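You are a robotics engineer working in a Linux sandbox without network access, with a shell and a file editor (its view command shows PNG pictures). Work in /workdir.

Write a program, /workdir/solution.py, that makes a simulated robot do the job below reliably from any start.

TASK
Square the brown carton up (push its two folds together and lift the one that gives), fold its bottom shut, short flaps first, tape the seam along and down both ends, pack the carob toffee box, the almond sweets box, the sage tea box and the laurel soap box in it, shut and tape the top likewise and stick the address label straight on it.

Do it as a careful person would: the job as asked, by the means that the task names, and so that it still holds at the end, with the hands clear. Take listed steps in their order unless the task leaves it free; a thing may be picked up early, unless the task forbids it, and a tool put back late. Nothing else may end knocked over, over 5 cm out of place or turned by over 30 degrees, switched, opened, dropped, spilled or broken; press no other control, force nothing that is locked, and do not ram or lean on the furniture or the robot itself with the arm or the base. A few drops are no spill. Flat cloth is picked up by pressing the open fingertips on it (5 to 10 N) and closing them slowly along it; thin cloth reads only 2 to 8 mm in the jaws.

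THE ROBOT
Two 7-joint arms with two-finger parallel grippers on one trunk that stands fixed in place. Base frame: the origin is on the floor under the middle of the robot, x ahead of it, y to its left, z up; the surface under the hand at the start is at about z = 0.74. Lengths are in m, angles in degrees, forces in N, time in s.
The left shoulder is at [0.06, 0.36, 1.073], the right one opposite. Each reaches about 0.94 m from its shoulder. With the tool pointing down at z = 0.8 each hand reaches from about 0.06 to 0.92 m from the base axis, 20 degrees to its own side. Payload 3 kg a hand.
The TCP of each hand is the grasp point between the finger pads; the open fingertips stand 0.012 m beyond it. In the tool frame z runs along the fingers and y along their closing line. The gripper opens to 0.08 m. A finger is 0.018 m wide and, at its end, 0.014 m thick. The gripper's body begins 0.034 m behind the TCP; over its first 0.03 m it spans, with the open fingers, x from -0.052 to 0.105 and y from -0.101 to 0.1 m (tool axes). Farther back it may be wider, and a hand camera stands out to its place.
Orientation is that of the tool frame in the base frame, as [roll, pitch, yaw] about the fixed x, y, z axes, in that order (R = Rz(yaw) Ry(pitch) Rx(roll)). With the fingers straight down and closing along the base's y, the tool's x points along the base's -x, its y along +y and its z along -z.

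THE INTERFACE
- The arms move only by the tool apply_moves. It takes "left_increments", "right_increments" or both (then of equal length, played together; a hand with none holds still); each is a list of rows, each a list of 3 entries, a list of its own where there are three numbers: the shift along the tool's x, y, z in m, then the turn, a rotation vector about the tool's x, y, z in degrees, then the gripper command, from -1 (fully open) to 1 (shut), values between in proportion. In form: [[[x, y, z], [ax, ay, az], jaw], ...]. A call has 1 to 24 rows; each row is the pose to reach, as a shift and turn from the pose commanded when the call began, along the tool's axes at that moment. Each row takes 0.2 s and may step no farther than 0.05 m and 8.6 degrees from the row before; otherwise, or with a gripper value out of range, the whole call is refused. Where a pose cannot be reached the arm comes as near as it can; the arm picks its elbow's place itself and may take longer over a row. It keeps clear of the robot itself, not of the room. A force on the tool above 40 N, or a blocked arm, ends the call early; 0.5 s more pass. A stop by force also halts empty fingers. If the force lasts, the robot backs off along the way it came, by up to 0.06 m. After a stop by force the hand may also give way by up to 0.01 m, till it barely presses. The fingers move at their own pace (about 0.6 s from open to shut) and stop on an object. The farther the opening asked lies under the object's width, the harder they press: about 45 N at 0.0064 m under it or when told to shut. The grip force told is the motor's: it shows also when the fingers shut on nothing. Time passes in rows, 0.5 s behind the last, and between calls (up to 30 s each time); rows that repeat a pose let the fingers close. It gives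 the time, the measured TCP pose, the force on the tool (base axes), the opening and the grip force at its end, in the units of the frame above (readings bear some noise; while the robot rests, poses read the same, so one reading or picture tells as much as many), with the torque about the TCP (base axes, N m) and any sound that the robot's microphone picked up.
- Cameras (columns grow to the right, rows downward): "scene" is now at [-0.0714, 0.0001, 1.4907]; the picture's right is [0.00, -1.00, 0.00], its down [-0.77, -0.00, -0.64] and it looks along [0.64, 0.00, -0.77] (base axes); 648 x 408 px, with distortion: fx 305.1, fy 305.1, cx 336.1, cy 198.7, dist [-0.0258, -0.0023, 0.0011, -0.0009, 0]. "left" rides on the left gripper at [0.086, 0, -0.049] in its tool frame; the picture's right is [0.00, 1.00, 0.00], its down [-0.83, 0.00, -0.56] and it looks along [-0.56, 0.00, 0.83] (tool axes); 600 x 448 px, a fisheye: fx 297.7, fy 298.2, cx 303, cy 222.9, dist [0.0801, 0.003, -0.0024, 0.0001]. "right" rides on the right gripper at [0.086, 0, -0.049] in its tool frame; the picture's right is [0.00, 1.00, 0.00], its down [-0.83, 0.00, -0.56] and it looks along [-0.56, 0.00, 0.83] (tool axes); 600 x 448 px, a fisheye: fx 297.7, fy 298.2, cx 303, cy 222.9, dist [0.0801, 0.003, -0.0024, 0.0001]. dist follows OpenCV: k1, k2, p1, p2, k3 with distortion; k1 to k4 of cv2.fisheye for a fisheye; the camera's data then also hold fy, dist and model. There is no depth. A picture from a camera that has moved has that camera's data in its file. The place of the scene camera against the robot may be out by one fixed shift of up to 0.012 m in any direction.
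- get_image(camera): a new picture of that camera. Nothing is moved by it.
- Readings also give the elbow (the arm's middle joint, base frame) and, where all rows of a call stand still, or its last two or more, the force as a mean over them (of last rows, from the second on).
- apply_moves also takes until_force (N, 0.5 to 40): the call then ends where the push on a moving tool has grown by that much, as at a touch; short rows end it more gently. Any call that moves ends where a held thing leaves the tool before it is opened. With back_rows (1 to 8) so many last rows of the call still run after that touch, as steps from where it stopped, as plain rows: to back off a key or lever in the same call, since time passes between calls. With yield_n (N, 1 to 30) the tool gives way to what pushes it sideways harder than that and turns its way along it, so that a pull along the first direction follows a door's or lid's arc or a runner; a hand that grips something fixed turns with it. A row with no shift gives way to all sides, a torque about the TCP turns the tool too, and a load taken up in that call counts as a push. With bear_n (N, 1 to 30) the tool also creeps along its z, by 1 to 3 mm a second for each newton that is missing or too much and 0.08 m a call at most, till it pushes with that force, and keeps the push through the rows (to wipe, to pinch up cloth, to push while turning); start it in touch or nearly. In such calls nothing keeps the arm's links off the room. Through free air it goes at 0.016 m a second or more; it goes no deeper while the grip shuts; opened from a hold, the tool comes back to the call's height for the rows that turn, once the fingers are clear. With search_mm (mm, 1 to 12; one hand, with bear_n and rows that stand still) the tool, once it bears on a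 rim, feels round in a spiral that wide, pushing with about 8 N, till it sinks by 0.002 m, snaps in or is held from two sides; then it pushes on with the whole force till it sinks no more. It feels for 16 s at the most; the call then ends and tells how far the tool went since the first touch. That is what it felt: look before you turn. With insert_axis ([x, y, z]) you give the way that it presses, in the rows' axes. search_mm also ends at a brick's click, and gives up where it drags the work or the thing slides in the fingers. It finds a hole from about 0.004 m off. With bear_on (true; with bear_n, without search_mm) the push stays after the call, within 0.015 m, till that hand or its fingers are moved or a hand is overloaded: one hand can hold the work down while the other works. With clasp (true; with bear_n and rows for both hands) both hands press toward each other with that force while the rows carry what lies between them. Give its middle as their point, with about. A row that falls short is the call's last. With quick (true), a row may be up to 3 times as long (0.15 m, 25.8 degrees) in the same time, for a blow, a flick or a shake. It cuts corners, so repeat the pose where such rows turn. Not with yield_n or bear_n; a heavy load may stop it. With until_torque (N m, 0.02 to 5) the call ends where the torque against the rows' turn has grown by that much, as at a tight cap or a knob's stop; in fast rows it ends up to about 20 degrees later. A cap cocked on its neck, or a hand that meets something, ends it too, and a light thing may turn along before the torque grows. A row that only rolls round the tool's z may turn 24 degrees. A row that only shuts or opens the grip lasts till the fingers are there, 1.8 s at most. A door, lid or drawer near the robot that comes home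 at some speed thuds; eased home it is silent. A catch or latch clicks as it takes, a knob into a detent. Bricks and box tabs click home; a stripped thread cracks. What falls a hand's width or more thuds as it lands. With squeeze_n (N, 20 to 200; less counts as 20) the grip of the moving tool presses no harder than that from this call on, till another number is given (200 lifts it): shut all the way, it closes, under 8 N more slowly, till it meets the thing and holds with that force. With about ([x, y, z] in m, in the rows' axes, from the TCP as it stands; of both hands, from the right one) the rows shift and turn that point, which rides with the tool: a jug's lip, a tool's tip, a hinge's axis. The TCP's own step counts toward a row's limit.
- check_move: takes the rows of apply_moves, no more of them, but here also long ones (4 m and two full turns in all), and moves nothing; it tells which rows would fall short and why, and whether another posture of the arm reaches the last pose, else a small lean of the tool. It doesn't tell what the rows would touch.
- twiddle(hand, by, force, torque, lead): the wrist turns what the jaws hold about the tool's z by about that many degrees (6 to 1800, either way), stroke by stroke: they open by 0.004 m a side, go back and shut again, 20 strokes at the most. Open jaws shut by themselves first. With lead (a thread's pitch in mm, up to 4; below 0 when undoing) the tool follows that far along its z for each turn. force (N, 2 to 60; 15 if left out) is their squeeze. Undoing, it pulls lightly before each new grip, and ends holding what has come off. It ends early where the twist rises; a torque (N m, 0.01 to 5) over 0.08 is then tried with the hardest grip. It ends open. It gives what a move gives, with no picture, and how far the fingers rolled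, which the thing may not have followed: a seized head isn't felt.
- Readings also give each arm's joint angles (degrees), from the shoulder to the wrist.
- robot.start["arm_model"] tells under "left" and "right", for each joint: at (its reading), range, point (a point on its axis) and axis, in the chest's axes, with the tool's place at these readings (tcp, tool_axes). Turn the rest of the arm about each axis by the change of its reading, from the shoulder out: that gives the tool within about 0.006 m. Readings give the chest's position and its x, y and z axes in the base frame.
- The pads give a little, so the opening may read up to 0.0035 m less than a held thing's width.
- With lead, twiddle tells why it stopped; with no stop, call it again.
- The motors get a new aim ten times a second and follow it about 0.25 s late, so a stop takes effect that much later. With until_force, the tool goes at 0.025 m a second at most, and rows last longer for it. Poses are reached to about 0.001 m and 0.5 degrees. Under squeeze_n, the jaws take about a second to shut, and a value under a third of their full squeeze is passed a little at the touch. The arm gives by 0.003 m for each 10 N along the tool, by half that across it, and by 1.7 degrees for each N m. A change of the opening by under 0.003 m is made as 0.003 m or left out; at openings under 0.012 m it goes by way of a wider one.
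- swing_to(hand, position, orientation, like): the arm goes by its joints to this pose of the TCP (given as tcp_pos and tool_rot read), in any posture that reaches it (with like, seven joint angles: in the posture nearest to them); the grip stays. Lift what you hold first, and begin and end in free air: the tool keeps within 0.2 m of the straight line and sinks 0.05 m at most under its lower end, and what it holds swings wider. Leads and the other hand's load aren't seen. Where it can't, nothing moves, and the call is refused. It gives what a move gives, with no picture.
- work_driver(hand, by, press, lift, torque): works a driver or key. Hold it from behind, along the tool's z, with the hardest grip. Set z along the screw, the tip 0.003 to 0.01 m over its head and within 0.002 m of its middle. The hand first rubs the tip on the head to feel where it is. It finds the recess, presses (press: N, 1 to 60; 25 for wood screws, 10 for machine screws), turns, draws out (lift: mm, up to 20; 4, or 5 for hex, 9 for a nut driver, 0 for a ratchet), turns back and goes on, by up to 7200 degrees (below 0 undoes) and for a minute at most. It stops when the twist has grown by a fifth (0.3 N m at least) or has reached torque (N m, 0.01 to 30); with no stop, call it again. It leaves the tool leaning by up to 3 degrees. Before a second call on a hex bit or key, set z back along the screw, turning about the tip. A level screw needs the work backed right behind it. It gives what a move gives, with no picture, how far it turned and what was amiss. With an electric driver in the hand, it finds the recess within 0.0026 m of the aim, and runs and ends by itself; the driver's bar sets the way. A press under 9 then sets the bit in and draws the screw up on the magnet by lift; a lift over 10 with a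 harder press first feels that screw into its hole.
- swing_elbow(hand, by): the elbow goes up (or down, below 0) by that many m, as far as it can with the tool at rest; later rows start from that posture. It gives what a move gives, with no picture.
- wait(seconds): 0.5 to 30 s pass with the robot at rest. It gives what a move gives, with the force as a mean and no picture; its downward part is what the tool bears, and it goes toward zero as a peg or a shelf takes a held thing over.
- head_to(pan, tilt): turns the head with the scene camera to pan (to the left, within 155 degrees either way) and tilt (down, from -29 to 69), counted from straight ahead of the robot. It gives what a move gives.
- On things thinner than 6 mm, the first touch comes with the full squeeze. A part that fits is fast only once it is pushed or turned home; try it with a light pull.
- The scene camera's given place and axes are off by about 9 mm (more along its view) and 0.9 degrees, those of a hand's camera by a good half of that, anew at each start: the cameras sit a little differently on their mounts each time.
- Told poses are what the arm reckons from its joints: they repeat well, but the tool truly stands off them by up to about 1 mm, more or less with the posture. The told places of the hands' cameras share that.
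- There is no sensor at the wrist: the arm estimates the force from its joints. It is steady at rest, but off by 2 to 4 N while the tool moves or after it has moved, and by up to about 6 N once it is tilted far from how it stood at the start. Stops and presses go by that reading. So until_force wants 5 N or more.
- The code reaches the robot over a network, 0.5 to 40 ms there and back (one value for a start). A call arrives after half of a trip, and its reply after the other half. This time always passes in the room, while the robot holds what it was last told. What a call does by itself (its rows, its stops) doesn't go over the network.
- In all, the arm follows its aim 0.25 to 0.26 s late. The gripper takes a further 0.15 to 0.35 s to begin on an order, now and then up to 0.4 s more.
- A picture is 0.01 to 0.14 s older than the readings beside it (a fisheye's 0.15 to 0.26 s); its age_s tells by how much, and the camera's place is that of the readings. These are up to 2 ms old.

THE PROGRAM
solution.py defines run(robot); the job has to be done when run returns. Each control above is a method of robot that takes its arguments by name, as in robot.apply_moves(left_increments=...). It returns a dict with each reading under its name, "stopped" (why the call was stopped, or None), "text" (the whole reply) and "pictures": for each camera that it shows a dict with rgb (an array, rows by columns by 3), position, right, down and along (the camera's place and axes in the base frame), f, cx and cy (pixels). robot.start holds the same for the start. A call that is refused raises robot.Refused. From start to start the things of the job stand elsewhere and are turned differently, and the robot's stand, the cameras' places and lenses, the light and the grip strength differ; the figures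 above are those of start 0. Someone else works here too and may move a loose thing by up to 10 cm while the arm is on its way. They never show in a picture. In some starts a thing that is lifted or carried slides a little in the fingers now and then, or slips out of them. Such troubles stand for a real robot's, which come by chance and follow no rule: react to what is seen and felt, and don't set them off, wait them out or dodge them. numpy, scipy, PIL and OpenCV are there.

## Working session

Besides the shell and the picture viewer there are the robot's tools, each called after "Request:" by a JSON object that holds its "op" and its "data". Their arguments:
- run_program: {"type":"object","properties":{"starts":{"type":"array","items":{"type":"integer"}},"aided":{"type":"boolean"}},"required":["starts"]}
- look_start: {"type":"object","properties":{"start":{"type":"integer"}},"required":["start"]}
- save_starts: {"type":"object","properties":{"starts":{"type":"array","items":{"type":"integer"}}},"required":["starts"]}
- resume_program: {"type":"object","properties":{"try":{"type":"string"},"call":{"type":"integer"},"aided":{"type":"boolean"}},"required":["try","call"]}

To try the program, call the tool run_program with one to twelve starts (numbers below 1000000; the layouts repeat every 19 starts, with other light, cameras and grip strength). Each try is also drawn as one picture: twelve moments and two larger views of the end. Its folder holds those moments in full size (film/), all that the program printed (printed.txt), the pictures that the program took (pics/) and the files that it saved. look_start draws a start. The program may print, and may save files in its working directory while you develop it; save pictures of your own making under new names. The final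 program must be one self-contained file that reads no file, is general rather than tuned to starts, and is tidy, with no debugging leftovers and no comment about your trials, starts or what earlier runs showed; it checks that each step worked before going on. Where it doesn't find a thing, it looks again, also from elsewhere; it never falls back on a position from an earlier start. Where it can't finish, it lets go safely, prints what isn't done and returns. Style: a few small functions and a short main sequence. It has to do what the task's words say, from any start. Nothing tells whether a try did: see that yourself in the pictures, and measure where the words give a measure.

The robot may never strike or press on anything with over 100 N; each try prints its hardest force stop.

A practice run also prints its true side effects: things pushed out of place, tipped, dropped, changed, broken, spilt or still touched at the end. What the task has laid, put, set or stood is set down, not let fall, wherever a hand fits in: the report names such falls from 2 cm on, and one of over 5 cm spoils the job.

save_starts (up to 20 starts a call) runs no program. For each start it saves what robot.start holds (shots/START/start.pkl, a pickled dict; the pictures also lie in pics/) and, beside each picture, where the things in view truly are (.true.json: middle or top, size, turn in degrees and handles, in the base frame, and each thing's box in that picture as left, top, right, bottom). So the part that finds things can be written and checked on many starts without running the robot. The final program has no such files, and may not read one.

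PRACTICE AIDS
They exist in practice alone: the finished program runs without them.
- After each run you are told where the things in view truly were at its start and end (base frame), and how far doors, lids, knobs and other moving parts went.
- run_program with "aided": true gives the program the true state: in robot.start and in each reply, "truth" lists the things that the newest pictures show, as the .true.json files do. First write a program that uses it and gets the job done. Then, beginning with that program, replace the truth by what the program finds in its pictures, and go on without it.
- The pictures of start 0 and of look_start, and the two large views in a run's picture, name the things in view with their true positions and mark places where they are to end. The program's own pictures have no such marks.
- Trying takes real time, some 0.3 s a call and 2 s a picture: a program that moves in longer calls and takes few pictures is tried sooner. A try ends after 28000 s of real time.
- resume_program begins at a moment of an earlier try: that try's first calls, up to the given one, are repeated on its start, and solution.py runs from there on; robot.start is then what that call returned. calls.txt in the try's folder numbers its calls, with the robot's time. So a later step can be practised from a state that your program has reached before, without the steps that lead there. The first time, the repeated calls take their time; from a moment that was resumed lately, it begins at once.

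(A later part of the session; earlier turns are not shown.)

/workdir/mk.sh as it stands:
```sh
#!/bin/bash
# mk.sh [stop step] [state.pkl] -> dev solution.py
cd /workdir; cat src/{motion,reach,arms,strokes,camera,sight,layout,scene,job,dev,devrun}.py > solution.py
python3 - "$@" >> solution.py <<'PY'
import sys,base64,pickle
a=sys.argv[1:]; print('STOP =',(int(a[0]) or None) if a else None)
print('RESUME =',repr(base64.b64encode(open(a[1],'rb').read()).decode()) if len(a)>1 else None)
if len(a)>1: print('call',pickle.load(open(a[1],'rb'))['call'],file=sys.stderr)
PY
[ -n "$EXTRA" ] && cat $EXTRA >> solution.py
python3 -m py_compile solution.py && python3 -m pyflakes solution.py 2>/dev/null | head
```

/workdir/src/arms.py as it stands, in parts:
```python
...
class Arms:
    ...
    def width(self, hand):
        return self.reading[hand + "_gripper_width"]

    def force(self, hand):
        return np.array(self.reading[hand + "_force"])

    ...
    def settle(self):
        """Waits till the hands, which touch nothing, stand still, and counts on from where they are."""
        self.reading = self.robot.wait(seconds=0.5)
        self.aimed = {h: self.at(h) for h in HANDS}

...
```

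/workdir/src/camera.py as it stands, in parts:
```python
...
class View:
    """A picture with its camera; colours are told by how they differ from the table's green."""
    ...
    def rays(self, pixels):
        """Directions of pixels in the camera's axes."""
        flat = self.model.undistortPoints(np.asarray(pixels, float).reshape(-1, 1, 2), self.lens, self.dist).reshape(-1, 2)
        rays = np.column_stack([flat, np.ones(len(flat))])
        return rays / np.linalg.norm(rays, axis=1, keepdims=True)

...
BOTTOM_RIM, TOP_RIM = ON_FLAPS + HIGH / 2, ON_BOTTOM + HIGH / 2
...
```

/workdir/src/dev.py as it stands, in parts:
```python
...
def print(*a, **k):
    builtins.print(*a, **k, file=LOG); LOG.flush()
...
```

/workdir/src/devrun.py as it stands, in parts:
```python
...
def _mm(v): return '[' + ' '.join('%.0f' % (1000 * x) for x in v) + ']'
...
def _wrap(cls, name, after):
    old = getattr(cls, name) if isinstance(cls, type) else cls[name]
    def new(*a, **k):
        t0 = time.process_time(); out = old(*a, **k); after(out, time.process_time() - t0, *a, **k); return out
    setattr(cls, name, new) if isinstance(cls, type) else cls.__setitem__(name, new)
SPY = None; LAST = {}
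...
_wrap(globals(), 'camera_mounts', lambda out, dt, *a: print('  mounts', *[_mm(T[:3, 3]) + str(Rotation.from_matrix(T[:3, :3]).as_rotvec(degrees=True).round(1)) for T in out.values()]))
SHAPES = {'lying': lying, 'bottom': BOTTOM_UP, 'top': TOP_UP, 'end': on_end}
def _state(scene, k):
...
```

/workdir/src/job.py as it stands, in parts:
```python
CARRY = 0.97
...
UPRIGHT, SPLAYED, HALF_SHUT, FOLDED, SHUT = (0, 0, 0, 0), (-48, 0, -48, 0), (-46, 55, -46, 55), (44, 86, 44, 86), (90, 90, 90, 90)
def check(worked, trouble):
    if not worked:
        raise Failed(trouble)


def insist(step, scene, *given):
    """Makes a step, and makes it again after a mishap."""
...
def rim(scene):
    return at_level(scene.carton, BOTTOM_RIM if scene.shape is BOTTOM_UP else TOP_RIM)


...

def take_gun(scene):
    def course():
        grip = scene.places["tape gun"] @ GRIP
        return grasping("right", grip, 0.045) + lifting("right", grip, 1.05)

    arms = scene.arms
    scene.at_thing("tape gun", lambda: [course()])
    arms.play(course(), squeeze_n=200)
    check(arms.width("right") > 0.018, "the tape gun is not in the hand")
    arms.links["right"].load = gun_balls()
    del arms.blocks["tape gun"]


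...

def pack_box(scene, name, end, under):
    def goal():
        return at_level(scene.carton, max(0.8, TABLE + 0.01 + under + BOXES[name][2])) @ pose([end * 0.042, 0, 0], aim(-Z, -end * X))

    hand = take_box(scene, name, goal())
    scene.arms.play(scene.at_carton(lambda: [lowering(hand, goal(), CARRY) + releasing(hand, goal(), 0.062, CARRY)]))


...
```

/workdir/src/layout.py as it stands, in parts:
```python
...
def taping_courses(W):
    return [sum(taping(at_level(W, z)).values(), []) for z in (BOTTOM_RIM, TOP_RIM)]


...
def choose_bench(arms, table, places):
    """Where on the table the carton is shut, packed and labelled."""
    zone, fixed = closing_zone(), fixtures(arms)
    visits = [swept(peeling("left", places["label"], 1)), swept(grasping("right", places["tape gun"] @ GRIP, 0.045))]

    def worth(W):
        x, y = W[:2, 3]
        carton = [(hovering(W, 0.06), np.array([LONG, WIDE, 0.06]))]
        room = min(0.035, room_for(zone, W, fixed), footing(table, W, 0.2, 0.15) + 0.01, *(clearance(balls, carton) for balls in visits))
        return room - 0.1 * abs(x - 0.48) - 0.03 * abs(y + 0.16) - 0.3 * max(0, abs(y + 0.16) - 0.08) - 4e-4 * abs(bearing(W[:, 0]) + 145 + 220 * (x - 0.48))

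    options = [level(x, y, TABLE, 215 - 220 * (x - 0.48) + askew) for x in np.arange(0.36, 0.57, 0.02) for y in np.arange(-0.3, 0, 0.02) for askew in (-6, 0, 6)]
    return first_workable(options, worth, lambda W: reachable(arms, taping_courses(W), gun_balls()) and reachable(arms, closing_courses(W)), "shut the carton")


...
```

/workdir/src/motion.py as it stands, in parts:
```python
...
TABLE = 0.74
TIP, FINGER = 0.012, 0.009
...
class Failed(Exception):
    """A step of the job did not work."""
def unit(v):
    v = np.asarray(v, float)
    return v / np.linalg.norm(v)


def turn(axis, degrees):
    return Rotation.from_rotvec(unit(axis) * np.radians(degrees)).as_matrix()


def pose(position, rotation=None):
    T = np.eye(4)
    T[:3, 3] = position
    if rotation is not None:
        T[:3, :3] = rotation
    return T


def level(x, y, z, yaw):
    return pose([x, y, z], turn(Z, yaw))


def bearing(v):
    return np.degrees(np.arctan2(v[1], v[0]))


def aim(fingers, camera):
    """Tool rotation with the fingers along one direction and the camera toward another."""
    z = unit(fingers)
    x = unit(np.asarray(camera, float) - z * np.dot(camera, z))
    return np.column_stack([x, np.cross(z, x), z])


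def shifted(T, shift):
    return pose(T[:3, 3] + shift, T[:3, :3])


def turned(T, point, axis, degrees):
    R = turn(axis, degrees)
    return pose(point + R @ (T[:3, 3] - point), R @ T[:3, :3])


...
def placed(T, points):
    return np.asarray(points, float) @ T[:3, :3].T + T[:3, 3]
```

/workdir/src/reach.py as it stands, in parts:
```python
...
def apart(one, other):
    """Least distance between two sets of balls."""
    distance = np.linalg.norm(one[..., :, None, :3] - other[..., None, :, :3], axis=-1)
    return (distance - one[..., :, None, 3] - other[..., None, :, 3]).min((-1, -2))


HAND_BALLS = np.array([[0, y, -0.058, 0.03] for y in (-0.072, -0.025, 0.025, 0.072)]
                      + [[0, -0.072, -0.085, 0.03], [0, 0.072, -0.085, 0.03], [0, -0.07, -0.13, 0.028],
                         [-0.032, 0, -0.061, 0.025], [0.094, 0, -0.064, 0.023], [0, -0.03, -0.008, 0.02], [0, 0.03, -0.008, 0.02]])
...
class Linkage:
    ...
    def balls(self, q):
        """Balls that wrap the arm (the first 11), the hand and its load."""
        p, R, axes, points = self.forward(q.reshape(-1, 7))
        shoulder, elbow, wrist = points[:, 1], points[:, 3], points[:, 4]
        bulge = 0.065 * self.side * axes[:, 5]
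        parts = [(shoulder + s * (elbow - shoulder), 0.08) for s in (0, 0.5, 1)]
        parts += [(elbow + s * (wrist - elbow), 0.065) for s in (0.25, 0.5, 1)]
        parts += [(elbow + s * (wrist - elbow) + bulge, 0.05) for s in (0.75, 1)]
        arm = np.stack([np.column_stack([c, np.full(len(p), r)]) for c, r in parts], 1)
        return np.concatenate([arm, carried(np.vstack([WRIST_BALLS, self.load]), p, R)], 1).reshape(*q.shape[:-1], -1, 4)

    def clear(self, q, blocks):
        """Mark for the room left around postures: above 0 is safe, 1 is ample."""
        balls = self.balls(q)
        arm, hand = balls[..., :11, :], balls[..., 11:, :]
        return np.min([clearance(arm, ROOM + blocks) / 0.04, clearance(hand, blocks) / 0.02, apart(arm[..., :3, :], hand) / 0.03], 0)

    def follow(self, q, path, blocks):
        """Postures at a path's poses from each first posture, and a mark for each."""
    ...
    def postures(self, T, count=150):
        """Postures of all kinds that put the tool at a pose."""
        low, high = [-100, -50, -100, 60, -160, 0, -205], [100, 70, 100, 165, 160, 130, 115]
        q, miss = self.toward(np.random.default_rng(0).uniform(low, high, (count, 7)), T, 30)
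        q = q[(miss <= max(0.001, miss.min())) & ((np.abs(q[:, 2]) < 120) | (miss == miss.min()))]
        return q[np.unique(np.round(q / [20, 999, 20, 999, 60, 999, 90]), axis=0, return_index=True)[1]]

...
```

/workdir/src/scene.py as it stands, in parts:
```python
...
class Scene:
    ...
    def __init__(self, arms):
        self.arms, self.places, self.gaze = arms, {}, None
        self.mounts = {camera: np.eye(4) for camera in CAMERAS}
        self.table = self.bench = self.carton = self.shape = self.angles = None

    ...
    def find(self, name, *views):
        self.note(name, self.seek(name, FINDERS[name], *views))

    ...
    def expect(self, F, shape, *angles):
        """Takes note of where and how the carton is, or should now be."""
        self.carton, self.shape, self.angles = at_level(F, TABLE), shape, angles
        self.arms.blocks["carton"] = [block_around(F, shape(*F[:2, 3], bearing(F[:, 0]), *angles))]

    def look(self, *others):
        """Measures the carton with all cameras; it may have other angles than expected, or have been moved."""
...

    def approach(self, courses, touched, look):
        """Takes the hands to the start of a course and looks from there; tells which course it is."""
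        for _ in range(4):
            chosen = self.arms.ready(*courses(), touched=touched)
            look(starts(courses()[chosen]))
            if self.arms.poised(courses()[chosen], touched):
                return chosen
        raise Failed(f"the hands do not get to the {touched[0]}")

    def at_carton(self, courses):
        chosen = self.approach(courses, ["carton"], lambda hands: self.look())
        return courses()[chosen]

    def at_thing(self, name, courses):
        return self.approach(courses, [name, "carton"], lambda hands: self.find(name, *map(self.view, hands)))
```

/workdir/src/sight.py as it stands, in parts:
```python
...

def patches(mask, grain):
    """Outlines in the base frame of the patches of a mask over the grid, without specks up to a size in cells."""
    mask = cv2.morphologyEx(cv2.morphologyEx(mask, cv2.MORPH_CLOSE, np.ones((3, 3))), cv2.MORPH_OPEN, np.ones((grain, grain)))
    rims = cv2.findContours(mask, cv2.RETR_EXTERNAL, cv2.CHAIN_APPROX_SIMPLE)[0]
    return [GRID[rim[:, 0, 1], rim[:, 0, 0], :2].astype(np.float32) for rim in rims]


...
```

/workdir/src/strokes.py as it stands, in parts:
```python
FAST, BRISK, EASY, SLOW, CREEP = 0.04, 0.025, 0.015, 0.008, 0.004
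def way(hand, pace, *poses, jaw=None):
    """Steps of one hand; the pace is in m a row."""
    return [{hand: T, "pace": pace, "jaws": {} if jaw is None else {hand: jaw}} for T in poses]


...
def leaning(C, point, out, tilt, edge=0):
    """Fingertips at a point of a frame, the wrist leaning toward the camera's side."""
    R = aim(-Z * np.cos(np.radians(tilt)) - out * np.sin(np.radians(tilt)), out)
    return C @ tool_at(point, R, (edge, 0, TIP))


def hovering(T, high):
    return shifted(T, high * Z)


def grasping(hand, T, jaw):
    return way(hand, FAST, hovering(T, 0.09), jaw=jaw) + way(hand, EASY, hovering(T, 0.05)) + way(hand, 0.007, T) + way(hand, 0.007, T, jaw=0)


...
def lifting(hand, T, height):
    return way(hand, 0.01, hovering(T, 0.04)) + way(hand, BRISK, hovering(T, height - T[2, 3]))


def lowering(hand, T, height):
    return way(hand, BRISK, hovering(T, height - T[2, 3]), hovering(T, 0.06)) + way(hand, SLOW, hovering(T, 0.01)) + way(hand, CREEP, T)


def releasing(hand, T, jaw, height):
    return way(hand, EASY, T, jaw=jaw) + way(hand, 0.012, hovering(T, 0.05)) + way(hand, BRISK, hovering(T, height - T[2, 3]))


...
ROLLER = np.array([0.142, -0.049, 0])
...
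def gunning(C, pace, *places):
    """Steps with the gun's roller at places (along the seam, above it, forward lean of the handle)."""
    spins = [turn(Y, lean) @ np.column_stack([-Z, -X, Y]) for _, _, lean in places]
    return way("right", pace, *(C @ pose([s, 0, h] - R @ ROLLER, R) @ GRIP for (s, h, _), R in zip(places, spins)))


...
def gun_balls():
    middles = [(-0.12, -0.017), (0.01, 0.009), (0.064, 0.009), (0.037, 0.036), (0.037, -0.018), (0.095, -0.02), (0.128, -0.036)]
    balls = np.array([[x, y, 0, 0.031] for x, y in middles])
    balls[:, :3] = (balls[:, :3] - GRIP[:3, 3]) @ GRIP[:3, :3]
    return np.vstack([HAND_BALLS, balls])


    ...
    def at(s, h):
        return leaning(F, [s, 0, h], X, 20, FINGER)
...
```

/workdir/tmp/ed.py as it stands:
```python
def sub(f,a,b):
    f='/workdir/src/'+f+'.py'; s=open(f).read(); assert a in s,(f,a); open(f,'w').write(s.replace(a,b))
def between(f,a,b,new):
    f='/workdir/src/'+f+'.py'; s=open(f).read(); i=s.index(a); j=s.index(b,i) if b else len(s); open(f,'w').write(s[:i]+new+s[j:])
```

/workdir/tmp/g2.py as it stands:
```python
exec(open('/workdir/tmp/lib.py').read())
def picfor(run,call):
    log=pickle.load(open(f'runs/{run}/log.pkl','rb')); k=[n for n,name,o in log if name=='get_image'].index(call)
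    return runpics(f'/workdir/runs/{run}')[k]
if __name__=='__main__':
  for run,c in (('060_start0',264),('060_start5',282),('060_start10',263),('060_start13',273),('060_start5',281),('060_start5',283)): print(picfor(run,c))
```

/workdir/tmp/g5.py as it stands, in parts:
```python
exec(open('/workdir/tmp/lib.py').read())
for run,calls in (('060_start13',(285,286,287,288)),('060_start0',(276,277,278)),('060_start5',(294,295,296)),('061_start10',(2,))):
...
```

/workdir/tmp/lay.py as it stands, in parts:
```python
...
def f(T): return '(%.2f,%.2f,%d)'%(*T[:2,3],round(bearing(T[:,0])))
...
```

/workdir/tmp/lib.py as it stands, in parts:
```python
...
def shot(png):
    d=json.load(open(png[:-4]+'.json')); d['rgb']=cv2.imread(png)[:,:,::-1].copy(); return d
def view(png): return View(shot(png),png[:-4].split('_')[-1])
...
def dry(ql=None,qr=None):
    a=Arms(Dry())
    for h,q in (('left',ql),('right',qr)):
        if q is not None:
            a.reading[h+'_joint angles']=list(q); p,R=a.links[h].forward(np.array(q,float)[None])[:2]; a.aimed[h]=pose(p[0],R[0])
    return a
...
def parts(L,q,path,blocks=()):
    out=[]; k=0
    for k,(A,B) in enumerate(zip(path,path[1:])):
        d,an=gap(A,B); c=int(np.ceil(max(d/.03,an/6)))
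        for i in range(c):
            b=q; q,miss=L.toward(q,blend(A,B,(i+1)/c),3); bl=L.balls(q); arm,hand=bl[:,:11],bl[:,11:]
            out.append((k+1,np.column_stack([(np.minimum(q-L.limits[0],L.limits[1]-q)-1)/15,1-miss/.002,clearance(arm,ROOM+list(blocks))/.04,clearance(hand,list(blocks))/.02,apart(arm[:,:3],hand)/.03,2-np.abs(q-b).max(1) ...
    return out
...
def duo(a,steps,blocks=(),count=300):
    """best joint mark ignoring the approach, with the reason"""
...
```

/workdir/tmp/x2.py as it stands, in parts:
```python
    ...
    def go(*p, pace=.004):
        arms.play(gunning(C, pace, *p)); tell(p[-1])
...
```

```bash
cd /workdir
python3 - <<'E'
exec(open('tmp/ed.py').read())
sub('reach','''        parts = [(shoulder + s * (elbow - shoulder), 0.08) for s in (0, 0.5, 1)]
''','''        parts = [(shoulder + s * axes[:, 1], 0.07) for s in (-0.07, 0.07)] + [(shoulder + s * (elbow - shoulder), 0.08) for s in (0.33, 0.67, 1)]
''')
sub('reach','(the first 11)','(the first 13)')
sub('reach','balls[..., :11, :], balls[..., 11:, :]','balls[..., :13, :], balls[..., 13:, :]')
sub('reach','apart(arm[..., :3, :], hand)','apart(arm[..., :5, :], hand)')
s=open('tmp/lib.py').read().replace('bl[:,:11],bl[:,11:]','bl[:,:13],bl[:,13:]').replace('arm[:,:3]','arm[:,:5]'); open('tmp/lib.py','w').write(s)
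E
cat > tmp/scanG.py <<'E'
exec(open('/workdir/tmp/lib.py').read())
import sys
tilt,flip,l1=float(sys.argv[1]),int(sys.argv[2]),float(sys.argv[3])
GRIP = pose([-0.036, -0.017, 0.004], aim([np.sin(np.radians(tilt)), 0, -np.cos(np.radians(tilt))], -X*flip))
a=dry(); L=a.links['right']; L.load=gun_balls()
def path(C): return [s['right'] for s in gunning(C,1,(-.15,.1,-10),(-.13,-.05,l1),(-.11,-.05,l1),(-.11,0,l1),(-.1,.02,0),(.085,.01,0),(.108,.008,56),(.106,-.06,56),(.11,-.06,40),(.15,.1,20))]
print('tilt',tilt,'flip',flip,'lean',l1)
for y in (-.22,-.14,-.06,.02):
  for x in (.42,.48,.54):
    row=[]
    for yaw in (170,185,200,215,230,245):
        m=1
        for z in (BOTTOM_RIM,TOP_RIM):
            P=path(level(x,y,z,yaw)); q=L.postures(P[0]); m=min(m,L.follow(q,P,[])[1].max())
            if m<-1: break
        row.append('%5.1f'%m if m>-1 else '    .')
    print(y,x,*row)
E
(OMP_NUM_THREADS=1 python3 tmp/scanG.py 6 1 -35 > tmp/o1 & OMP_NUM_THREADS=1 python3 tmp/scanG.py -10 1 -35 > tmp/o2; wait); paste tmp/o1 tmp/o2; (OMP_NUM_THREADS=1 python3 tmp/scanG.py 6 -1 -35 > tmp/o1 & OMP_NUM_THREADS=1 python3 tmp/scanG.py -10 -1 -35 > tmp/o2; wait); paste tmp/o1 tmp/o2
```

```text
tilt 6.0 flip 1 lean -35.0	tilt -10.0 flip 1 lean -35.0
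-0.22 0.42     .     .     .   1.0   1.0   1.0	-0.22 0.42     .     .  -0.4   0.5   1.0   1.0
-0.22 0.48     .     .   0.5   0.9     .     .	-0.22 0.48     .   0.0   1.0   1.0   0.9   0.8
-0.22 0.54     .   0.3     .     .     .     .	-0.22 0.54     .   0.8   0.9     .     .     .
-0.14 0.42     .     .     .   0.5   1.0   0.9	-0.14 0.42     .     .  -0.1   1.0   1.0   1.0
-0.14 0.48     .     .   0.1  -0.3     .     .	-0.14 0.48     .     .   0.7   1.0     .     .
-0.14 0.54     .     .     .     .     .     .	-0.14 0.54  -0.5   0.4   0.7     .     .     .
-0.06 0.42     .     .     .   0.2  -0.4     .	-0.06 0.42     .     .  -0.4   0.9   1.0     .
-0.06 0.48     .     .  -0.2     .     .     .	-0.06 0.48   0.0     .   0.6   0.7     .     .
-0.06 0.54   0.3   0.0     .     .     .     .	-0.06 0.54   0.6   0.5     .     .     .     .
0.02 0.42     .     .     .   0.3     .     .	0.02 0.42   0.2  -0.0   0.0   0.9     .     .
0.02 0.48  -0.9   0.2  -0.2     .     .     .	0.02 0.48   0.8   0.4   0.7     .     .     .
0.02 0.54   0.7   0.7     .     .     .     .	0.02 0.54   1.0   0.9     .     .     .     .
tilt 6.0 flip -1 lean -35.0	tilt -10.0 flip -1 lean -35.0
-0.22 0.42     .     .     .  -1.0   0.6   1.0	-0.22 0.42     .     .  -0.2     .   0.7   1.0
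-0.22 0.48     .     .   0.3   0.4     .     .	-0.22 0.48     .     .   0.4   0.2   0.9   0.7
-0.22 0.54     .     .     .     .     .     .	-0.22 0.54     .   0.3   0.6     .     .     .
-0.14 0.42     .     .     .   0.4  -0.0   0.9	-0.14 0.42     .     .     .  -0.4  -0.2   1.0
-0.14 0.48     .     .     .     .     .     .	-0.14 0.48     .     .   0.4   0.7     .     .
-0.14 0.54     .     .     .     .     .     .	-0.14 0.54     .   0.2   0.3     .     .     .
-0.06 0.42     .     .     .  -0.0  -0.3     .	-0.06 0.42     .     .     .   0.5   0.5     .
-0.06 0.48     .     .     .     .     .     .	-0.06 0.48     .     .   0.2   0.3     .     .
-0.06 0.54     .     .     .     .     .     .	-0.06 0.54     .   0.1     .     .     .     .
0.02 0.42     .     .     .  -0.0     .     .	0.02 0.42     .     .     .   0.5     .     .
0.02 0.48     .     .     .     .     .     .	0.02 0.48     .     .   0.4     .     .     .
0.02 0.54     .  -0.0     .     .     .     .	0.02 0.54     .  -0.4     .     .     .     .
```

```bash
cd /workdir && python3 - <<'E'
exec(open('tmp/ed.py').read())
between('strokes','ROLLER = ','def pinching','''ROLLER = np.array([0.142, -0.049, 0])
GRIP = pose([-0.038, -0.017, 0.004], aim(turn(Y, 9) @ -Z, -X))


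def gunning(C, grip, pace, *places):
    """Steps with the gun's roller at places (along the seam, above it, forward lean of the handle)."""
    spins = [turn(Y, lean) @ np.column_stack([-Z, -X, Y]) for _, _, lean in places]
    return way("right", pace, *(C @ pose([s, 0, h] - R @ ROLLER, R) @ grip for (s, h, _), R in zip(places, spins)))


def taping(C, grip=GRIP):
    """The stages of laying a strip up one end, along the seam and down the other end, while the left hand holds the carton."""
    hold = [leaning(C, place, -X, -15, -FINGER) for place in ((0.06, 0, 0.12), (0.06, 0, 0.02), (0.06, 0, -0.006), (0.08, -0.2, 0.05))]
    pin = [leaning(C, [-0.06, n, h], -X, 10) for n, h in ((-0.2, 0.1), (-0.08, 0.08), (0, 0.03), (0, 0.01), (0, -0.005), (0, 0.12))]
    roll = partial(gunning, C, grip)
    return dict(
        near=way("left", EASY, *hold[:2], jaw=0.064) + way("left", 0.005, hold[2]) + roll(EASY, (-0.16, 0.1, -10), (-0.16, -0.01, -35), (-0.142, -0.052, -35))
        + roll(CREEP, (-0.132, -0.052, -35)),
        up=roll(0.006, (-0.11, -0.008, -35)),
        onto=roll(0.006, (-0.11, 0.019, -35), (-0.103, 0.022, -15), (-0.092, 0.021, 0)),
        start=roll(0.006, (-0.07, 0.0105, 0)),
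        along=way("left", BRISK, hold[1], hold[3]) + roll(0.01, (0.085, 0.0105, 10)),
        over=way("left", FAST, *pin[:2]) + way("left", EASY, *pin[2:4]) + way("left", CREEP, pin[4])
        + roll(0.006, (0.1, 0.01, 30), (0.112, 0.015, 48), (0.122, 0.003, 56), (0.123, -0.012, 56)) + roll(CREEP, (0.121, -0.012, 56)),
        down=roll(0.006, (0.11, -0.06, 56)),
        cut=roll(CREEP, (0.111, -0.06, 47), (0.113, -0.06, 40)),
        away=roll(EASY, (0.14, -0.055, 38), (0.15, 0.1, 20)) + way("left", EASY, pin[5]))


def gun_balls(grip=GRIP):
    middles = [(-0.135, -0.017), (-0.09, -0.017), (0.01, 0.009), (0.064, 0.009), (0.037, 0.036), (0.037, -0.018), (0.095, -0.02), (0.128, -0.036)]
    balls = np.array([[x, y, 0, 0.031 if x > 0 else 0.022] for x, y in middles])
    balls[:, :3] = placed(np.linalg.inv(grip), balls[:, :3])
    return np.vstack([HAND_BALLS, balls])


''')
E
cat > tmp/scanW.py <<'E'
exec(open('/workdir/tmp/lib.py').read())
import sys
a=dry(); a.links['right'].load=gun_balls()
for y in map(float,sys.argv[1:]):
  for x in (.38,.42,.46,.50,.54):
    row=[]
    for yaw in (200,207,215,222,230,240):
        r=min(duo(a,s,count=150) for s in taping_courses(level(x,y,TABLE,yaw)))
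        row.append('%4.1f'%r[0]+' '*10 if r[0]>.3 else '%4.1f %-9s'%(r[0],r[1][:9]))
    print(y,x,*row,flush=True)
E
(OMP_NUM_THREADS=1 python3 tmp/scanW.py -.28 -.2 > tmp/o1 & OMP_NUM_THREADS=1 python3 tmp/scanW.py -.13 -.06 > tmp/o2; wait); cat tmp/o1 tmp/o2
```

```text
-0.28 0.38 -1.1 r:self@22 -0.6 r:self@22 -0.7 b@5:10-3  -0.4 r:miss@26 -0.7 b@0:9-3   -1.3 b@14:10-2
-0.28 0.42 -0.3 r:self@23 -0.5 b@5:10-3  -0.5 b@5:10-3  -0.4 b@5:10-3  -1.0 b@0:9-3   -9.0 l:miss@31
-0.28 0.46 -0.2 r:self@24 -0.4 b@5:10-4  -0.3 b@5:10-4  -1.1 r:miss@23 -9.0 l:miss@31 -9.0 l:miss@17
-0.28 0.5 -9.0 l:miss@31 -3.9 l:miss@31 -2.1 b@5:11-4  -4.5 r:miss@5  -9.0 l:miss@16 -9.0 l:miss@17
-0.28 0.54 -9.0 l:miss@31 -9.0 l:miss@31 -9.0 l:miss@16 -9.0 l:miss@16 -9.0 l:miss@16 -9.0 l:miss@2 
-0.2 0.38 -2.0 r:self@30 -0.9 r:self@25 -0.5 r:self@24 -0.7 b@6:10-3  -0.5 r:self@23 -0.7 b@0:10-4 
-0.2 0.42 -0.8 r:self@24 -0.2 r:self@24 -0.3 b@5:10-4  -0.3 r:self@22 -0.3 b@5:10-4  -1.3 b@5:10-4 
-0.2 0.46 -0.2 r:self@24 -0.5 b@5:10-4  -0.6 b@5:10-4  -0.6 b@5:10-4  -1.4 b@5:10-4  -1.9 b@7:7-4  
-0.2 0.5  0.5            0.1 r:self@24 -3.4 r:miss@5  -9.0 r:miss@6  -9.0 r:miss@5  -9.0 r:miss@5 
-0.2 0.54 -9.0 r:miss@23 -9.0 r:miss@5  -9.0 r:miss@5  -9.0 r:miss@25 -9.0 r:miss@27 -9.0 r:miss@27
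-0.13 0.38 -9.0 r:miss@24 -1.7 r:self@25 -0.6 r:self@24 -0.4 b@6:10-3  -0.3 b@5:10-4  -0.1 b@5:10-3 
-0.13 0.42 -1.9 r:self@24 -0.2 r:self@24 -0.2 r:self@24 -0.3 b@5:10-4  -0.4 r:self@24 -1.3 b@5:10-4 
-0.13 0.46  0.2 r:j4@23    0.4            0.1 r:self@24 -0.5 b@5:10-4  -4.9 r:miss@5  -9.0 r:miss@24
-0.13 0.5  0.5           -0.4 r:miss@5  -9.0 r:miss@5  -9.0 r:miss@5  -9.0 r:miss@5  -9.0 r:miss@26
-0.13 0.54 -9.0 r:miss@22 -9.0 r:miss@5  -9.0 r:miss@5  -9.0 r:miss@5  -9.0 r:miss@28 -9.0 r:miss@26
-0.06 0.38 -9.0 r:miss@23 -1.7 r:room@30 -0.0 r:j4@23   -0.0 r:j2@30   -0.3 b@5:10-4  -0.3 b@5:10-4 
-0.06 0.42 -4.4 r:miss@23  0.1 r:j4@23    0.5            0.5           -0.6 b@5:11-4  -7.5 r:miss@5 
-0.06 0.46  0.1 r:j4@23    0.5           -0.4 r:miss@5  -9.0 r:miss@24 -9.0 r:miss@5  -9.0 r:miss@5 
-0.06 0.5  0.5           -9.0 r:miss@6  -9.0 r:miss@24 -9.0 r:miss@5  -9.0 r:miss@27 -9.0 r:miss@28
-0.06 0.54 -9.0 r:miss@5  -9.0 r:miss@5  -9.0 r:miss@25 -9.0 r:miss@27 -9.0 r:miss@25 -9.0 r:miss@30
```

```bash
cd /workdir && cat > tmp/scanH.py <<'E'
exec(open('/workdir/tmp/lib.py').read())
import sys
a=dry(); a.links['right'].load=gun_balls()
def course(C,s0,tilt,skew,l1):
    out=turn(Z,skew)@-X
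    hold=[leaning(C,p,out,tilt,-FINGER) for p in ((s0,0,.12),(s0,0,-.006),(s0+.02,-.2,.05))]
    roll=partial(gunning,C,GRIP,1)
    return way('left',1,*hold[:2])+roll((-.16,.1,-10),(-.142,-.052,l1),(-.11,-.052,l1),(-.11,.019,l1),(-.092,.021,0),(-.075,.01,0))+way('left',1,hold[2])+roll((.085,.01,10),(.123,-.012,56),(.11,-.06,56),(.113,-.06,40),(.15,.1,20))
Ws=[(.42,-.2,222),(.46,-.2,215),(.42,-.13,222),(.46,-.13,215),(.38,-.1,230),(.46,-.26,212)]
V=[(.06,-15,0,-35),(.06,0,0,-35),(.08,12,0,-35),(.06,-25,-30,-35),(.08,20,30,-35),(.06,-35,0,-35),(.06,-15,0,-25),(.08,12,0,-25)]
for v in V[int(sys.argv[1])::2]:
    row=[]
    for x,y,yaw in Ws:
        r=min(duo(a,course(level(x,y,z,yaw),*v),count=150) for z in (BOTTOM_RIM,TOP_RIM)); row.append('%4.1f %-10s'%(r[0],r[1][:10]))
    print('%-22s'%(v,),*row,flush=True)
E
(OMP_NUM_THREADS=1 python3 tmp/scanH.py 0 > tmp/o1 & OMP_NUM_THREADS=1 python3 tmp/scanH.py 1 > tmp/o2; wait); cat tmp/o1 tmp/o2
```

```text
(0.06, -15, 0, -35)    -0.1 b@4:10-4   -0.4 b@4:10-4   -0.2 b@4:10-4    0.1 r:self@11  -0.2 r:self@11  -0.4 b@4:10-4  
(0.08, 12, 0, -35)      0.3 b@8:21-31   0.3 b@8:21-31   0.3 b@8:21-31   0.3 b@8:21-31   0.1 r:self@11   0.3 b@8:21-31 
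(0.08, 20, 30, -35)     1.0 r:miss@4    1.0 r:miss@4    1.0 r:miss@4    1.0 r:miss@5    0.8 l:room@9    1.0 r:miss@4  
(0.06, -15, 0, -25)     0.0 b@0:10-4    0.1 b@4:10-4   -0.1 b@4:10-4    0.1 r:self@11   0.1 r:self@11   0.0 b@4:10-4  
(0.06, 0, 0, -35)       0.4 b@4:10-5    0.3 b@4:11-5    0.4 r:self@11   0.5 b@8:21-30   0.1 r:self@11   0.3 b@4:10-5  
(0.06, -25, -30, -35)  -0.1 b@4:10-3    0.2 r:self@11   0.2 b@4:10-3    0.5 r:self@11   0.1 r:self@11  -0.1 b@4:10-3  
(0.06, -35, 0, -35)    -1.1 r:self@11  -0.8 r:miss@11  -0.9 r:self@11   0.1 b@4:10-3   -1.1 r:self@11  -1.1 b@4:10-3  
(0.08, 12, 0, -25)      0.3 b@8:21-31   0.3 b@8:21-31   0.3 b@8:21-31   0.3 b@8:21-31   0.1 r:self@11   0.3 b@8:21-31 
```

```bash
cd /workdir && python3 - <<'E'
exec(open('tmp/ed.py').read())
between('strokes','    hold = [leaning(C, place, -X, -15','        + roll(CREEP, (-0.132','''    def left(pace, s, *places):
        return way("left", pace, *(leaning(C, [s, n, h], turn(Z, 30) @ -X, 18, FINGER) for n, h in places), jaw=0.07)

    roll = partial(gunning, C, grip)
    return dict(
        near=left(EASY, 0.065, (0, 0.12), (0, 0.02)) + left(0.005, 0.065, (0, -0.006)) + roll(EASY, (-0.16, 0.1, -10), (-0.16, -0.01, -35), (-0.142, -0.052, -35))
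''')
sub('strokes','''along=way("left", BRISK, hold[1], hold[3]) + roll''','''along=left(BRISK, 0.065, (0, 0.02), (-0.2, 0.05)) + roll''')
sub('strokes','''over=way("left", FAST, *pin[:2]) + way("left", EASY, *pin[2:4]) + way("left", CREEP, pin[4])''','''over=left(FAST, -0.055, (-0.2, 0.06), (-0.05, 0.05)) + left(EASY, -0.055, (0, 0.03), (0, 0.01)) + left(CREEP, -0.055, (0, -0.005))''')
sub('strokes','''(0.15, 0.1, 20)) + way("left", EASY, pin[5]))''','''(0.15, 0.1, 20)) + left(EASY, -0.055, (0, 0.12)))''')
s=open('tmp/scanW.py').read().replace('(200,207,215,222,230,240)','(195,205,215,225,235)'); open('tmp/scanW.py','w').write(s)
E
(OMP_NUM_THREADS=1 python3 tmp/scanW.py -.28 -.2 > tmp/o1 & OMP_NUM_THREADS=1 python3 tmp/scanW.py -.13 -.06 > tmp/o2; wait); cat tmp/o1 tmp/o2
```

```text
-0.28 0.38 -1.2 r:self@24 -0.7 r:self@22  0.2 r:self@30  0.4            0.4          
-0.28 0.42 -0.4 r:self@24 -0.0 r:self@22  0.4            0.4            0.4          
-0.28 0.46  0.2 r:self@24  0.4            0.4            0.3 b@6:18-6  -0.5 b@5:11-5 
-0.28 0.5 -0.6 l:miss@31  0.4           -0.7 b@5:12-5  -9.0 r:miss@25 -7.2 r:miss@5 
-0.28 0.54 -9.0 l:miss@31 -9.0 r:miss@26 -9.0 r:miss@5  -9.0 r:miss@5  -9.0 r:miss@30
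-0.2 0.38 -6.7 r:miss@24 -1.2 r:self@24 -0.5 r:self@24  0.3 r:self@22  0.4          
-0.2 0.42 -1.9 r:self@25 -0.5 r:self@24  0.3 r:self@23  0.4            0.4          
-0.2 0.46  0.1 r:j4@23    0.4            0.4            0.4           -0.5 b@5:11-5 
-0.2 0.5  0.4            0.4           -3.4 r:miss@5  -9.0 r:miss@5  -9.0 r:miss@5 
-0.2 0.54 -0.9 r:miss@5  -9.0 r:miss@7  -9.0 r:miss@5  -9.0 r:miss@25 -9.0 r:miss@5 
-0.13 0.38 -9.0 r:miss@23 -2.4 r:miss@24 -0.6 r:self@24  0.1 r:self@24  0.4          
-0.13 0.42 -9.0 r:miss@23 -0.1 r:self@26  0.4            0.4            0.4          
-0.13 0.46 -0.1 r:j4@23    0.4            0.4           -0.0 b@5:12-5  -6.9 r:miss@5 
-0.13 0.5  0.4            0.4           -9.0 r:miss@5  -9.0 r:miss@5  -9.0 r:miss@5 
-0.13 0.54 -5.3 r:miss@5  -9.0 r:miss@5  -9.0 r:miss@5  -9.0 r:miss@26 -9.0 r:miss@22
-0.06 0.38 -9.0 r:miss@23 -7.1 r:miss@23  0.1 r:j4@23    0.3 l:j4@16    0.1 l:j4@16  
-0.06 0.42 -9.0 r:miss@23 -0.1 r:j4@23    0.4            0.4           -4.8 r:miss@5 
-0.06 0.46 -1.9 r:miss@23  0.4           -0.4 r:miss@5  -9.0 r:miss@7  -9.0 r:miss@5 
-0.06 0.5  0.3 r:j4@23   -9.0 r:miss@6  -9.0 r:miss@24 -9.0 r:miss@24 -9.0 r:miss@26
-0.06 0.54 -9.0 r:miss@5  -9.0 r:miss@5  -9.0 r:miss@25 -9.0 r:miss@23 -9.0 r:miss@30
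```

```bash
cd /workdir && python3 - <<'E'
exec(open('tmp/ed.py').read())
sub('sight','''def patches(mask, grain):''','''def find_grip(view, tool):
    """The hand's pose on the tape gun, which may have slid; the wider its red handle looks, the nearer it is to the hand's camera."""
    r, g, b = view.rgb.transpose(2, 0, 1)
    parts = cv2.connectedComponents(((r > 1.45 * np.maximum(g, b)) & (g < 1.3 * b + 4)).astype(np.uint8))[1]
    handle = parts == max(1, parts[200, 303])
    rows = [row for row in range(60, 260, 8) if handle[row].sum() > 30 and parts[200, 303]]
    if len(rows) > 12:
        eye = GRIP @ np.linalg.inv(tool) @ view.pose
        one, other = (view.rays([[np.flatnonzero(handle[row])[end], row] for row in rows]) @ eye[:3, :3].T for end in (0, -1))
        points = eye[:3, 3] + (one + other) * 0.011 / np.abs(other - one)[:, 1:2] - GRIP[:3, 3]
        slope, height = np.polyfit(points[:, 0], points[:, 2], 1)
        return turned(hovering(GRIP, 0.008 - height), GRIP[:3, 3], Y, np.degrees(np.arctan(slope)))


def patches(mask, grain):''')
E
cat > tmp/g6.py <<'E'
exec(open('/workdir/tmp/g2.py').read().split("if __name")[0])
GRIP = pose([-0.036, -0.017, 0.004], aim([np.sin(np.radians(6)), 0, -np.cos(np.radians(6))], -X))
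for run,c in (('060_start0',264),('060_start5',282),('060_start10',263),('060_start13',273)):
    st=pickle.load(open(f'runs/{run}/state06.pkl','rb')); log=pickle.load(open(f'runs/{run}/log.pkl','rb')); o=[l for l in log if l[0]<=c and 't' in l[2]][-1][2]
    T=pose(o['right_tcp_pos'],Rotation.from_euler('xyz',o['right_tool_rot'],degrees=True).as_matrix())
    v=View(shot(picfor(run,c)),'right',st['scene']['mounts']['right']); g=find_grip(v,T)
    if g is None: print(run,None); continue
    I=np.linalg.inv(g); c_,h=placed(I,[0,0,0]),placed(I,[-.093,-.017,0]); d=c_-h
    print(run,(c_*1000).round(),np.degrees(np.arctan2(d[2],-d[0])).round(1))
E
python3 tmp/g6.py; python3 - <<'E'
exec(open('/workdir/tmp/lib.py').read())
a=dry(); a.links['right'].load=gun_balls()
for s in taping_courses(level(.46,-.16,TABLE,211)): print(duo(a,s,count=150))
E
```

```text
060_start0 [-35.  17.   8.] 4.6
060_start5 [-40.  17. -72.] -26.3
060_start10 [-32.  17.  33.] 10.8
060_start13 [-37.  17.  -2.] 4.8
(np.float64(0.4265979530074355), 'b@18:20-28')
(np.float64(0.4265979103731374), 'b@18:20-28')
```

```bash
cd /workdir && python3 - <<'E'
exec(open('tmp/ed.py').read())
sub('strokes','-0.055, (','-0.065, (')
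sub('strokes','''(-0.142, -0.052, -35))
        + roll(CREEP, (-0.132, -0.052, -35)),
''','''(-0.142, -0.052, -35)),
        before=roll(CREEP, (-0.132, -0.052, -35)),
''')
sub('layout','215 - 220 * (x - 0.48) + askew','211 - 280 * (x - 0.46) + askew')
sub('layout','abs(bearing(W[:, 0]) + 145 + 220 * (x - 0.48))','abs(bearing(W[:, 0]) + 149 + 280 * (x - 0.46))')
sub('layout','room - 0.1 * abs(x - 0.48)','room - 0.1 * abs(x - 0.46)')
sub('layout','np.arange(0.36, 0.57, 0.02) for y in np.arange(-0.3, 0, 0.02)','np.arange(0.36, 0.53, 0.02) for y in np.arange(-0.3, 0, 0.02)')
between('job','def take_gun','def pack_box','''class Strip:
    """Leads the tape gun over the carton and feels with its roller where the walls and the top really are."""

    def __init__(self, arms, C, grip):
        self.arms, self.C, self.grip, self.rest = arms, C, grip, None

    def play(self, *stages):
        for stage in stages:
            self.arms.play(taping(self.C, self.grip)[stage])

    def roller(self):
        return placed(self.arms.aimed["right"] @ np.linalg.inv(self.grip), ROLLER)

    def senses(self):
        return np.r_[self.arms.force("right") / 1.5, np.array(self.arms.reading["right_torque"]) / 0.12, self.arms.width("right")]

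    def push(self, normal):
        """The push on the roller, from force and torque; weak jaws that give way to it count as more of it."""
        normal, change = self.C[:3, :3] @ normal, self.senses() - self.rest
        each = np.r_[normal / 1.5, np.cross(self.roller() - self.arms.aimed["right"][:3, 3], normal) / 0.12]
        return change[:6] @ each / (each @ each) + 4000 * change[6]

    def feel(self, step, done, place):
        """Steps on till something is felt, and takes the roller to be at a place along that way then."""
        for _ in range(20):
            if done():
                axis = np.abs(unit(step))
                self.C = self.C @ pose(axis * (placed(np.linalg.inv(self.C), self.roller()) - place))
                return
            self.arms.play(way("right", CREEP, shifted(self.arms.aimed["right"], self.C[:3, :3] @ step)))
        raise Failed("the tape gun does not meet the carton")

    def press(self, normal, stage, push, place):
        """Presses the roller on a face and rolls along it; tells whether tape was heard to come off the roll."""
        self.arms.heard = ""
        self.feel(-0.002 * normal, lambda: self.push(normal) > push, place)
        self.play(stage)
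        return "rip" in self.arms.heard

    def lay(self):
        height = self.C[2, 3]
        self.play("near", "before")
        self.rest = self.senses()
        check(any(self.play("before") or self.press(-X, "up", push, -0.11) for push in (6.5, 9, 12)), "the tape does not stick")
        self.feel(0.004 * Z, lambda: self.push(-X) < 3.5, 0.015)
        self.play("onto")
        self.rest = self.senses()
        self.feel(-0.0015 * Z, lambda: self.push(Z) > 6, 0.0115)
        longer = self.C[2, 3] - height
        self.C, self.grip = self.C @ pose([0.7 * longer, 0, -longer]), pose(-longer * X) @ self.grip
        self.play("start", "along", "over")
        self.rest = self.senses()
        down = any(self.press(X, "down", push, 0.11) for push in (6.5, 9, 12))
        self.play("cut", "away")
        check(down, "the tape does not go down the end")


def take_gun(scene):
    def course():
        grip = scene.places["tape gun"] @ GRIP
        return grasping("right", grip, 0.045) + lifting("right", grip, 1.05)

    arms = scene.arms
    scene.at_thing("tape gun", lambda: [course()])
    arms.play(course(), squeeze_n=200)
    check(arms.width("right") > 0.018, "the tape gun is not in the hand")
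    scene.hold_gun(GRIP)


def return_gun(scene):
    def course():
        grip = hovering(scene.places["tape gun"] @ scene.grip, 0.001)
        return lowering("right", grip, CARRY) + releasing("right", grip, 0.05, 0.89)

    scene.approach(lambda: [course()], ["tape gun"], lambda hands: scene.look_at_grip())
    scene.arms.play(course())
    scene.hold_gun(None)
    scene.arms.settle()
    scene.find("tape gun", scene.view("right"))


def tape(scene):
    insist(take_gun, scene)
    scene.at_carton(lambda: [sum(taping(rim(scene), scene.grip).values(), [])])
    Strip(scene.arms, rim(scene), scene.grip).lay()
    scene.expect(scene.carton, scene.shape, 90, *SHUT)
    return_gun(scene)
    scene.look()


''')
sub('scene','self.table = self.bench = self.carton','self.table = self.bench = self.grip = self.carton')
sub('scene','''    def approach(self''','''    def hold_gun(self, grip):
        """Takes note of the right hand's pose on the tape gun, or of its having let go."""
        self.grip, self.arms.links["right"].load = grip, HAND_BALLS if grip is None else gun_balls(grip)
        self.arms.blocks.pop("tape gun", None)

    def look_at_grip(self):
        if self.grip is not None:
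            grip = find_grip(self.view("right"), self.arms.at("right"))
            self.hold_gun(self.grip if grip is None else grip)

    def approach(self''')
sub('scene','lambda hands: self.look())','lambda hands: (self.look_at_grip(), self.look()))')
sub('devrun','''SHAPES = {''','''def _grip(out, dt, view, T):
    t = SPY.fresh.get('red tape gun'); f = lambda c, h: '%s ry%.0f' % (_mm(c), np.degrees(np.arctan2((c - h)[2], (h - c)[0])))
    print('  grip', None if out is None else f(*placed(np.linalg.inv(out), [[0, 0, 0], [-.093, -.017, 0]])), 'true', t and f(*placed(np.linalg.inv(T), [t['centre'], t['handles'][0]])))
_wrap(globals(), 'find_grip', _grip)
_wrap(Strip, 'push', lambda out, dt, s, n: print('  push %.1f' % out, _mm(placed(np.linalg.inv(s.C), s.roller())), 'C', _mm(s.C[:3, 3])))
SHAPES = {''')
E
cat tmp/lay.py | head -30; ./mk.sh 7 runs/060_start5/state06.pkl
```

```text
exec(open('tmp/lib.py').read())
import time
L=pickle.load(open('tmp/lay.pkl','rb'))
def home():
    a=dry()
    for h in HANDS:
        q,m=a.links[h].toward(a.joints(h)[None],pose([.48,-SIDE[h]*.46,1.16],aim(-Z,-X)),20); a.reading[h+'_joint angles']=list(q[0]); p,R=a.links[h].forward(q)[:2]; a.aimed[h]=pose(p[0],R[0])
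    return a
def f(T): return '(%.2f,%.2f,%d)'%(*T[:2,3],round(bearing(T[:,0])))
_fw=first_workable
def first_workable(options,worth,works,what):
    n=[0]
    def w(o): n[0]+=1; return works(o)
    try: return _fw(options,worth,w,what)
    finally: print('[%d]'%n[0],end='')
if __name__=='__main__':
  cz,oz=closing_zone(),opening_zone()
  for n in map(int,sys.argv[1:]):
    l=L[n]; a=home(); th=l['things']; a.blocks={k:blocks_of(k,T) for k,T in th.items()}; t0=time.time(); print(n,end=' ')
    try:
        W=choose_bench(a,l['table'],th); print('W',f(W),int(1000*room_for(cz,W,fixtures(a))),end=' ')
        O=choose_opening(a,l['table'],l['flat'],W); print('O',f(O),int(1000*room_for(oz,O,fixtures(a))),'from',f(l['flat']),end=' ')
        pickle.dump((W,O),open(f'tmp/WO{n}.pkl','wb'))
    except Failed as e: print(e,end=' ')
    print('%.0fs'%(time.time()-t0),flush=True)call 264
```

```bash
cd /workdir && (OMP_NUM_THREADS=1 nohup python3 tmp/lay.py 0 1 2 3 4 5 6 7 8 9 10 11 12 13 14 15 16 17 18 > tmp/o1 2>&1 &) ; sleep 1
```

```text
(no output)
```

Request:
{"op": "resume_program", "data": {"try": "060_start5", "call": 264, "aided": true}}

```text
start 5: the program ran to its end; ended at 481 s after 23 calls; force stops 0; side effects: pp gun is still touched; picture: runs/063_start5/film.png
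truly, at the start (base frame, m): brown carton middle [0.362, -0.209, 0.742], turned -68.0 degrees; carob toffee box middle [0.306, 0.054, 0.756], turned 44.0 degrees; brown carton inside top [0.326, -0.223, 0.818], turned -68.0 degrees; almond sweets box middle [0.49, 0.23, 0.758], turned 71.0 degrees; sage tea box middle [0.429, -0.015, 0.76], turned 95.0 degrees; laurel soap box middle [0.456, 0.093, 0.755], turned 122.0 degrees; address label middle [0.593, 0.069, 0.815], turned -79.0 degrees; label feeder middle [0.619, 0.074, 0.777], turned -79.0 degrees; brown carton back top flap middle [0.496, -0.316, 0.751], turned to 0.0 degrees (shut 90.0, open 0.0); brown carton back wall middle [0.419, -0.348, 0.751], turned to 178.0 degrees (shut 90.0, open 0.0); brown carton front top flap middle [0.44, -0.177, 0.742], turned to 0.0 degrees (shut 90.0, open 0.0); brown carton left top flap middle [0.427, -0.155, 0.748], turned to 0.0 degrees (shut 90.0, open 0.0); brown carton left wall middle [0.353, -0.185, 0.748], turned to 2.0 degrees (shut 90.0, open 0.0); brown carton back bottom flap middle [0.341, -0.379, 0.751], turned to 0.0 degrees (shut 90.0, open 0.0); red tape gun middle [0.459, -0.529, 0.769], turned 6.0 degrees; brown carton front bottom flap middle [0.285, -0.24, 0.742], turned to 0.0 degrees (shut 90.0, open 0.0)
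truly, at the end (base frame, m): brown carton middle [0.455, -0.111, 0.861], turned -151.0 degrees; carob toffee box middle [0.54, 0.34, 0.756], turned -180.0 degrees; almond sweets box middle [0.49, 0.23, 0.758], turned 71.0 degrees; sage tea box middle [0.42, 0.34, 0.76], turned 180.0 degrees; laurel soap box middle [0.659, 0.281, 0.755], turned 180.0 degrees; address label middle [0.593, 0.069, 0.815], turned -79.0 degrees; red tape gun middle [0.505, -0.199, 1.314], turned 7.0 degrees; brown carton back bottom flap middle [0.51, -0.223, 0.932], turned to 49.2 degrees (shut 90.0, open 0.0); brown carton front bottom flap middle [0.467, -0.133, 0.936], turned to 41.8 degrees (shut 90.0, open 0.0); brown carton right bottom flap middle [0.434, -0.212, 0.904], turned to 88.6 degrees (shut 90.0, open 0.0); brown carton left bottom flap middle [0.544, -0.148, 0.904], turned to 88.4 degrees (shut 90.0, open 0.0)
truly, parts that move: brown carton back top flap turns from 90 (shut) to 0 (open) degrees: 0 at the start, 0 to 6.2 on the way, 1.4 at the end; brown carton back wall turns from 90 (shut) to 0 (open) degrees: 178 at the start, 45.5 to 178 on the way, 92.3 at the end; brown carton front top flap turns from 90 (shut) to 0 (open) degrees: 0 at the start, -3 to 0.6 on the way, -0.9 at the end; brown carton left top flap turns from 90 (shut) to 0 (open) degrees: 0 at the start, 0 to 0 on the way, 0 at the end; brown carton left wall turns from 90 (shut) to 0 (open) degrees: 2 at the start, 2 to 134.5 on the way, 87.7 at the end; brown carton back bottom flap turns from 90 (shut) to 0 (open) degrees: 0 at the start, -45.6 to 90.3 on the way, 49.2 at the end; brown carton front bottom flap turns from 90 (shut) to 0 (open) degrees: 0 at the start, -45.1 to 90.3 on the way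, 41.8 at the end; brown carton left bottom flap turns from 90 (shut) to 0 (open) degrees: 0 at the start, -0.3 to 107 on the way, 88.4 at the end
in tape Failed('the arms find no way to their next place')
```

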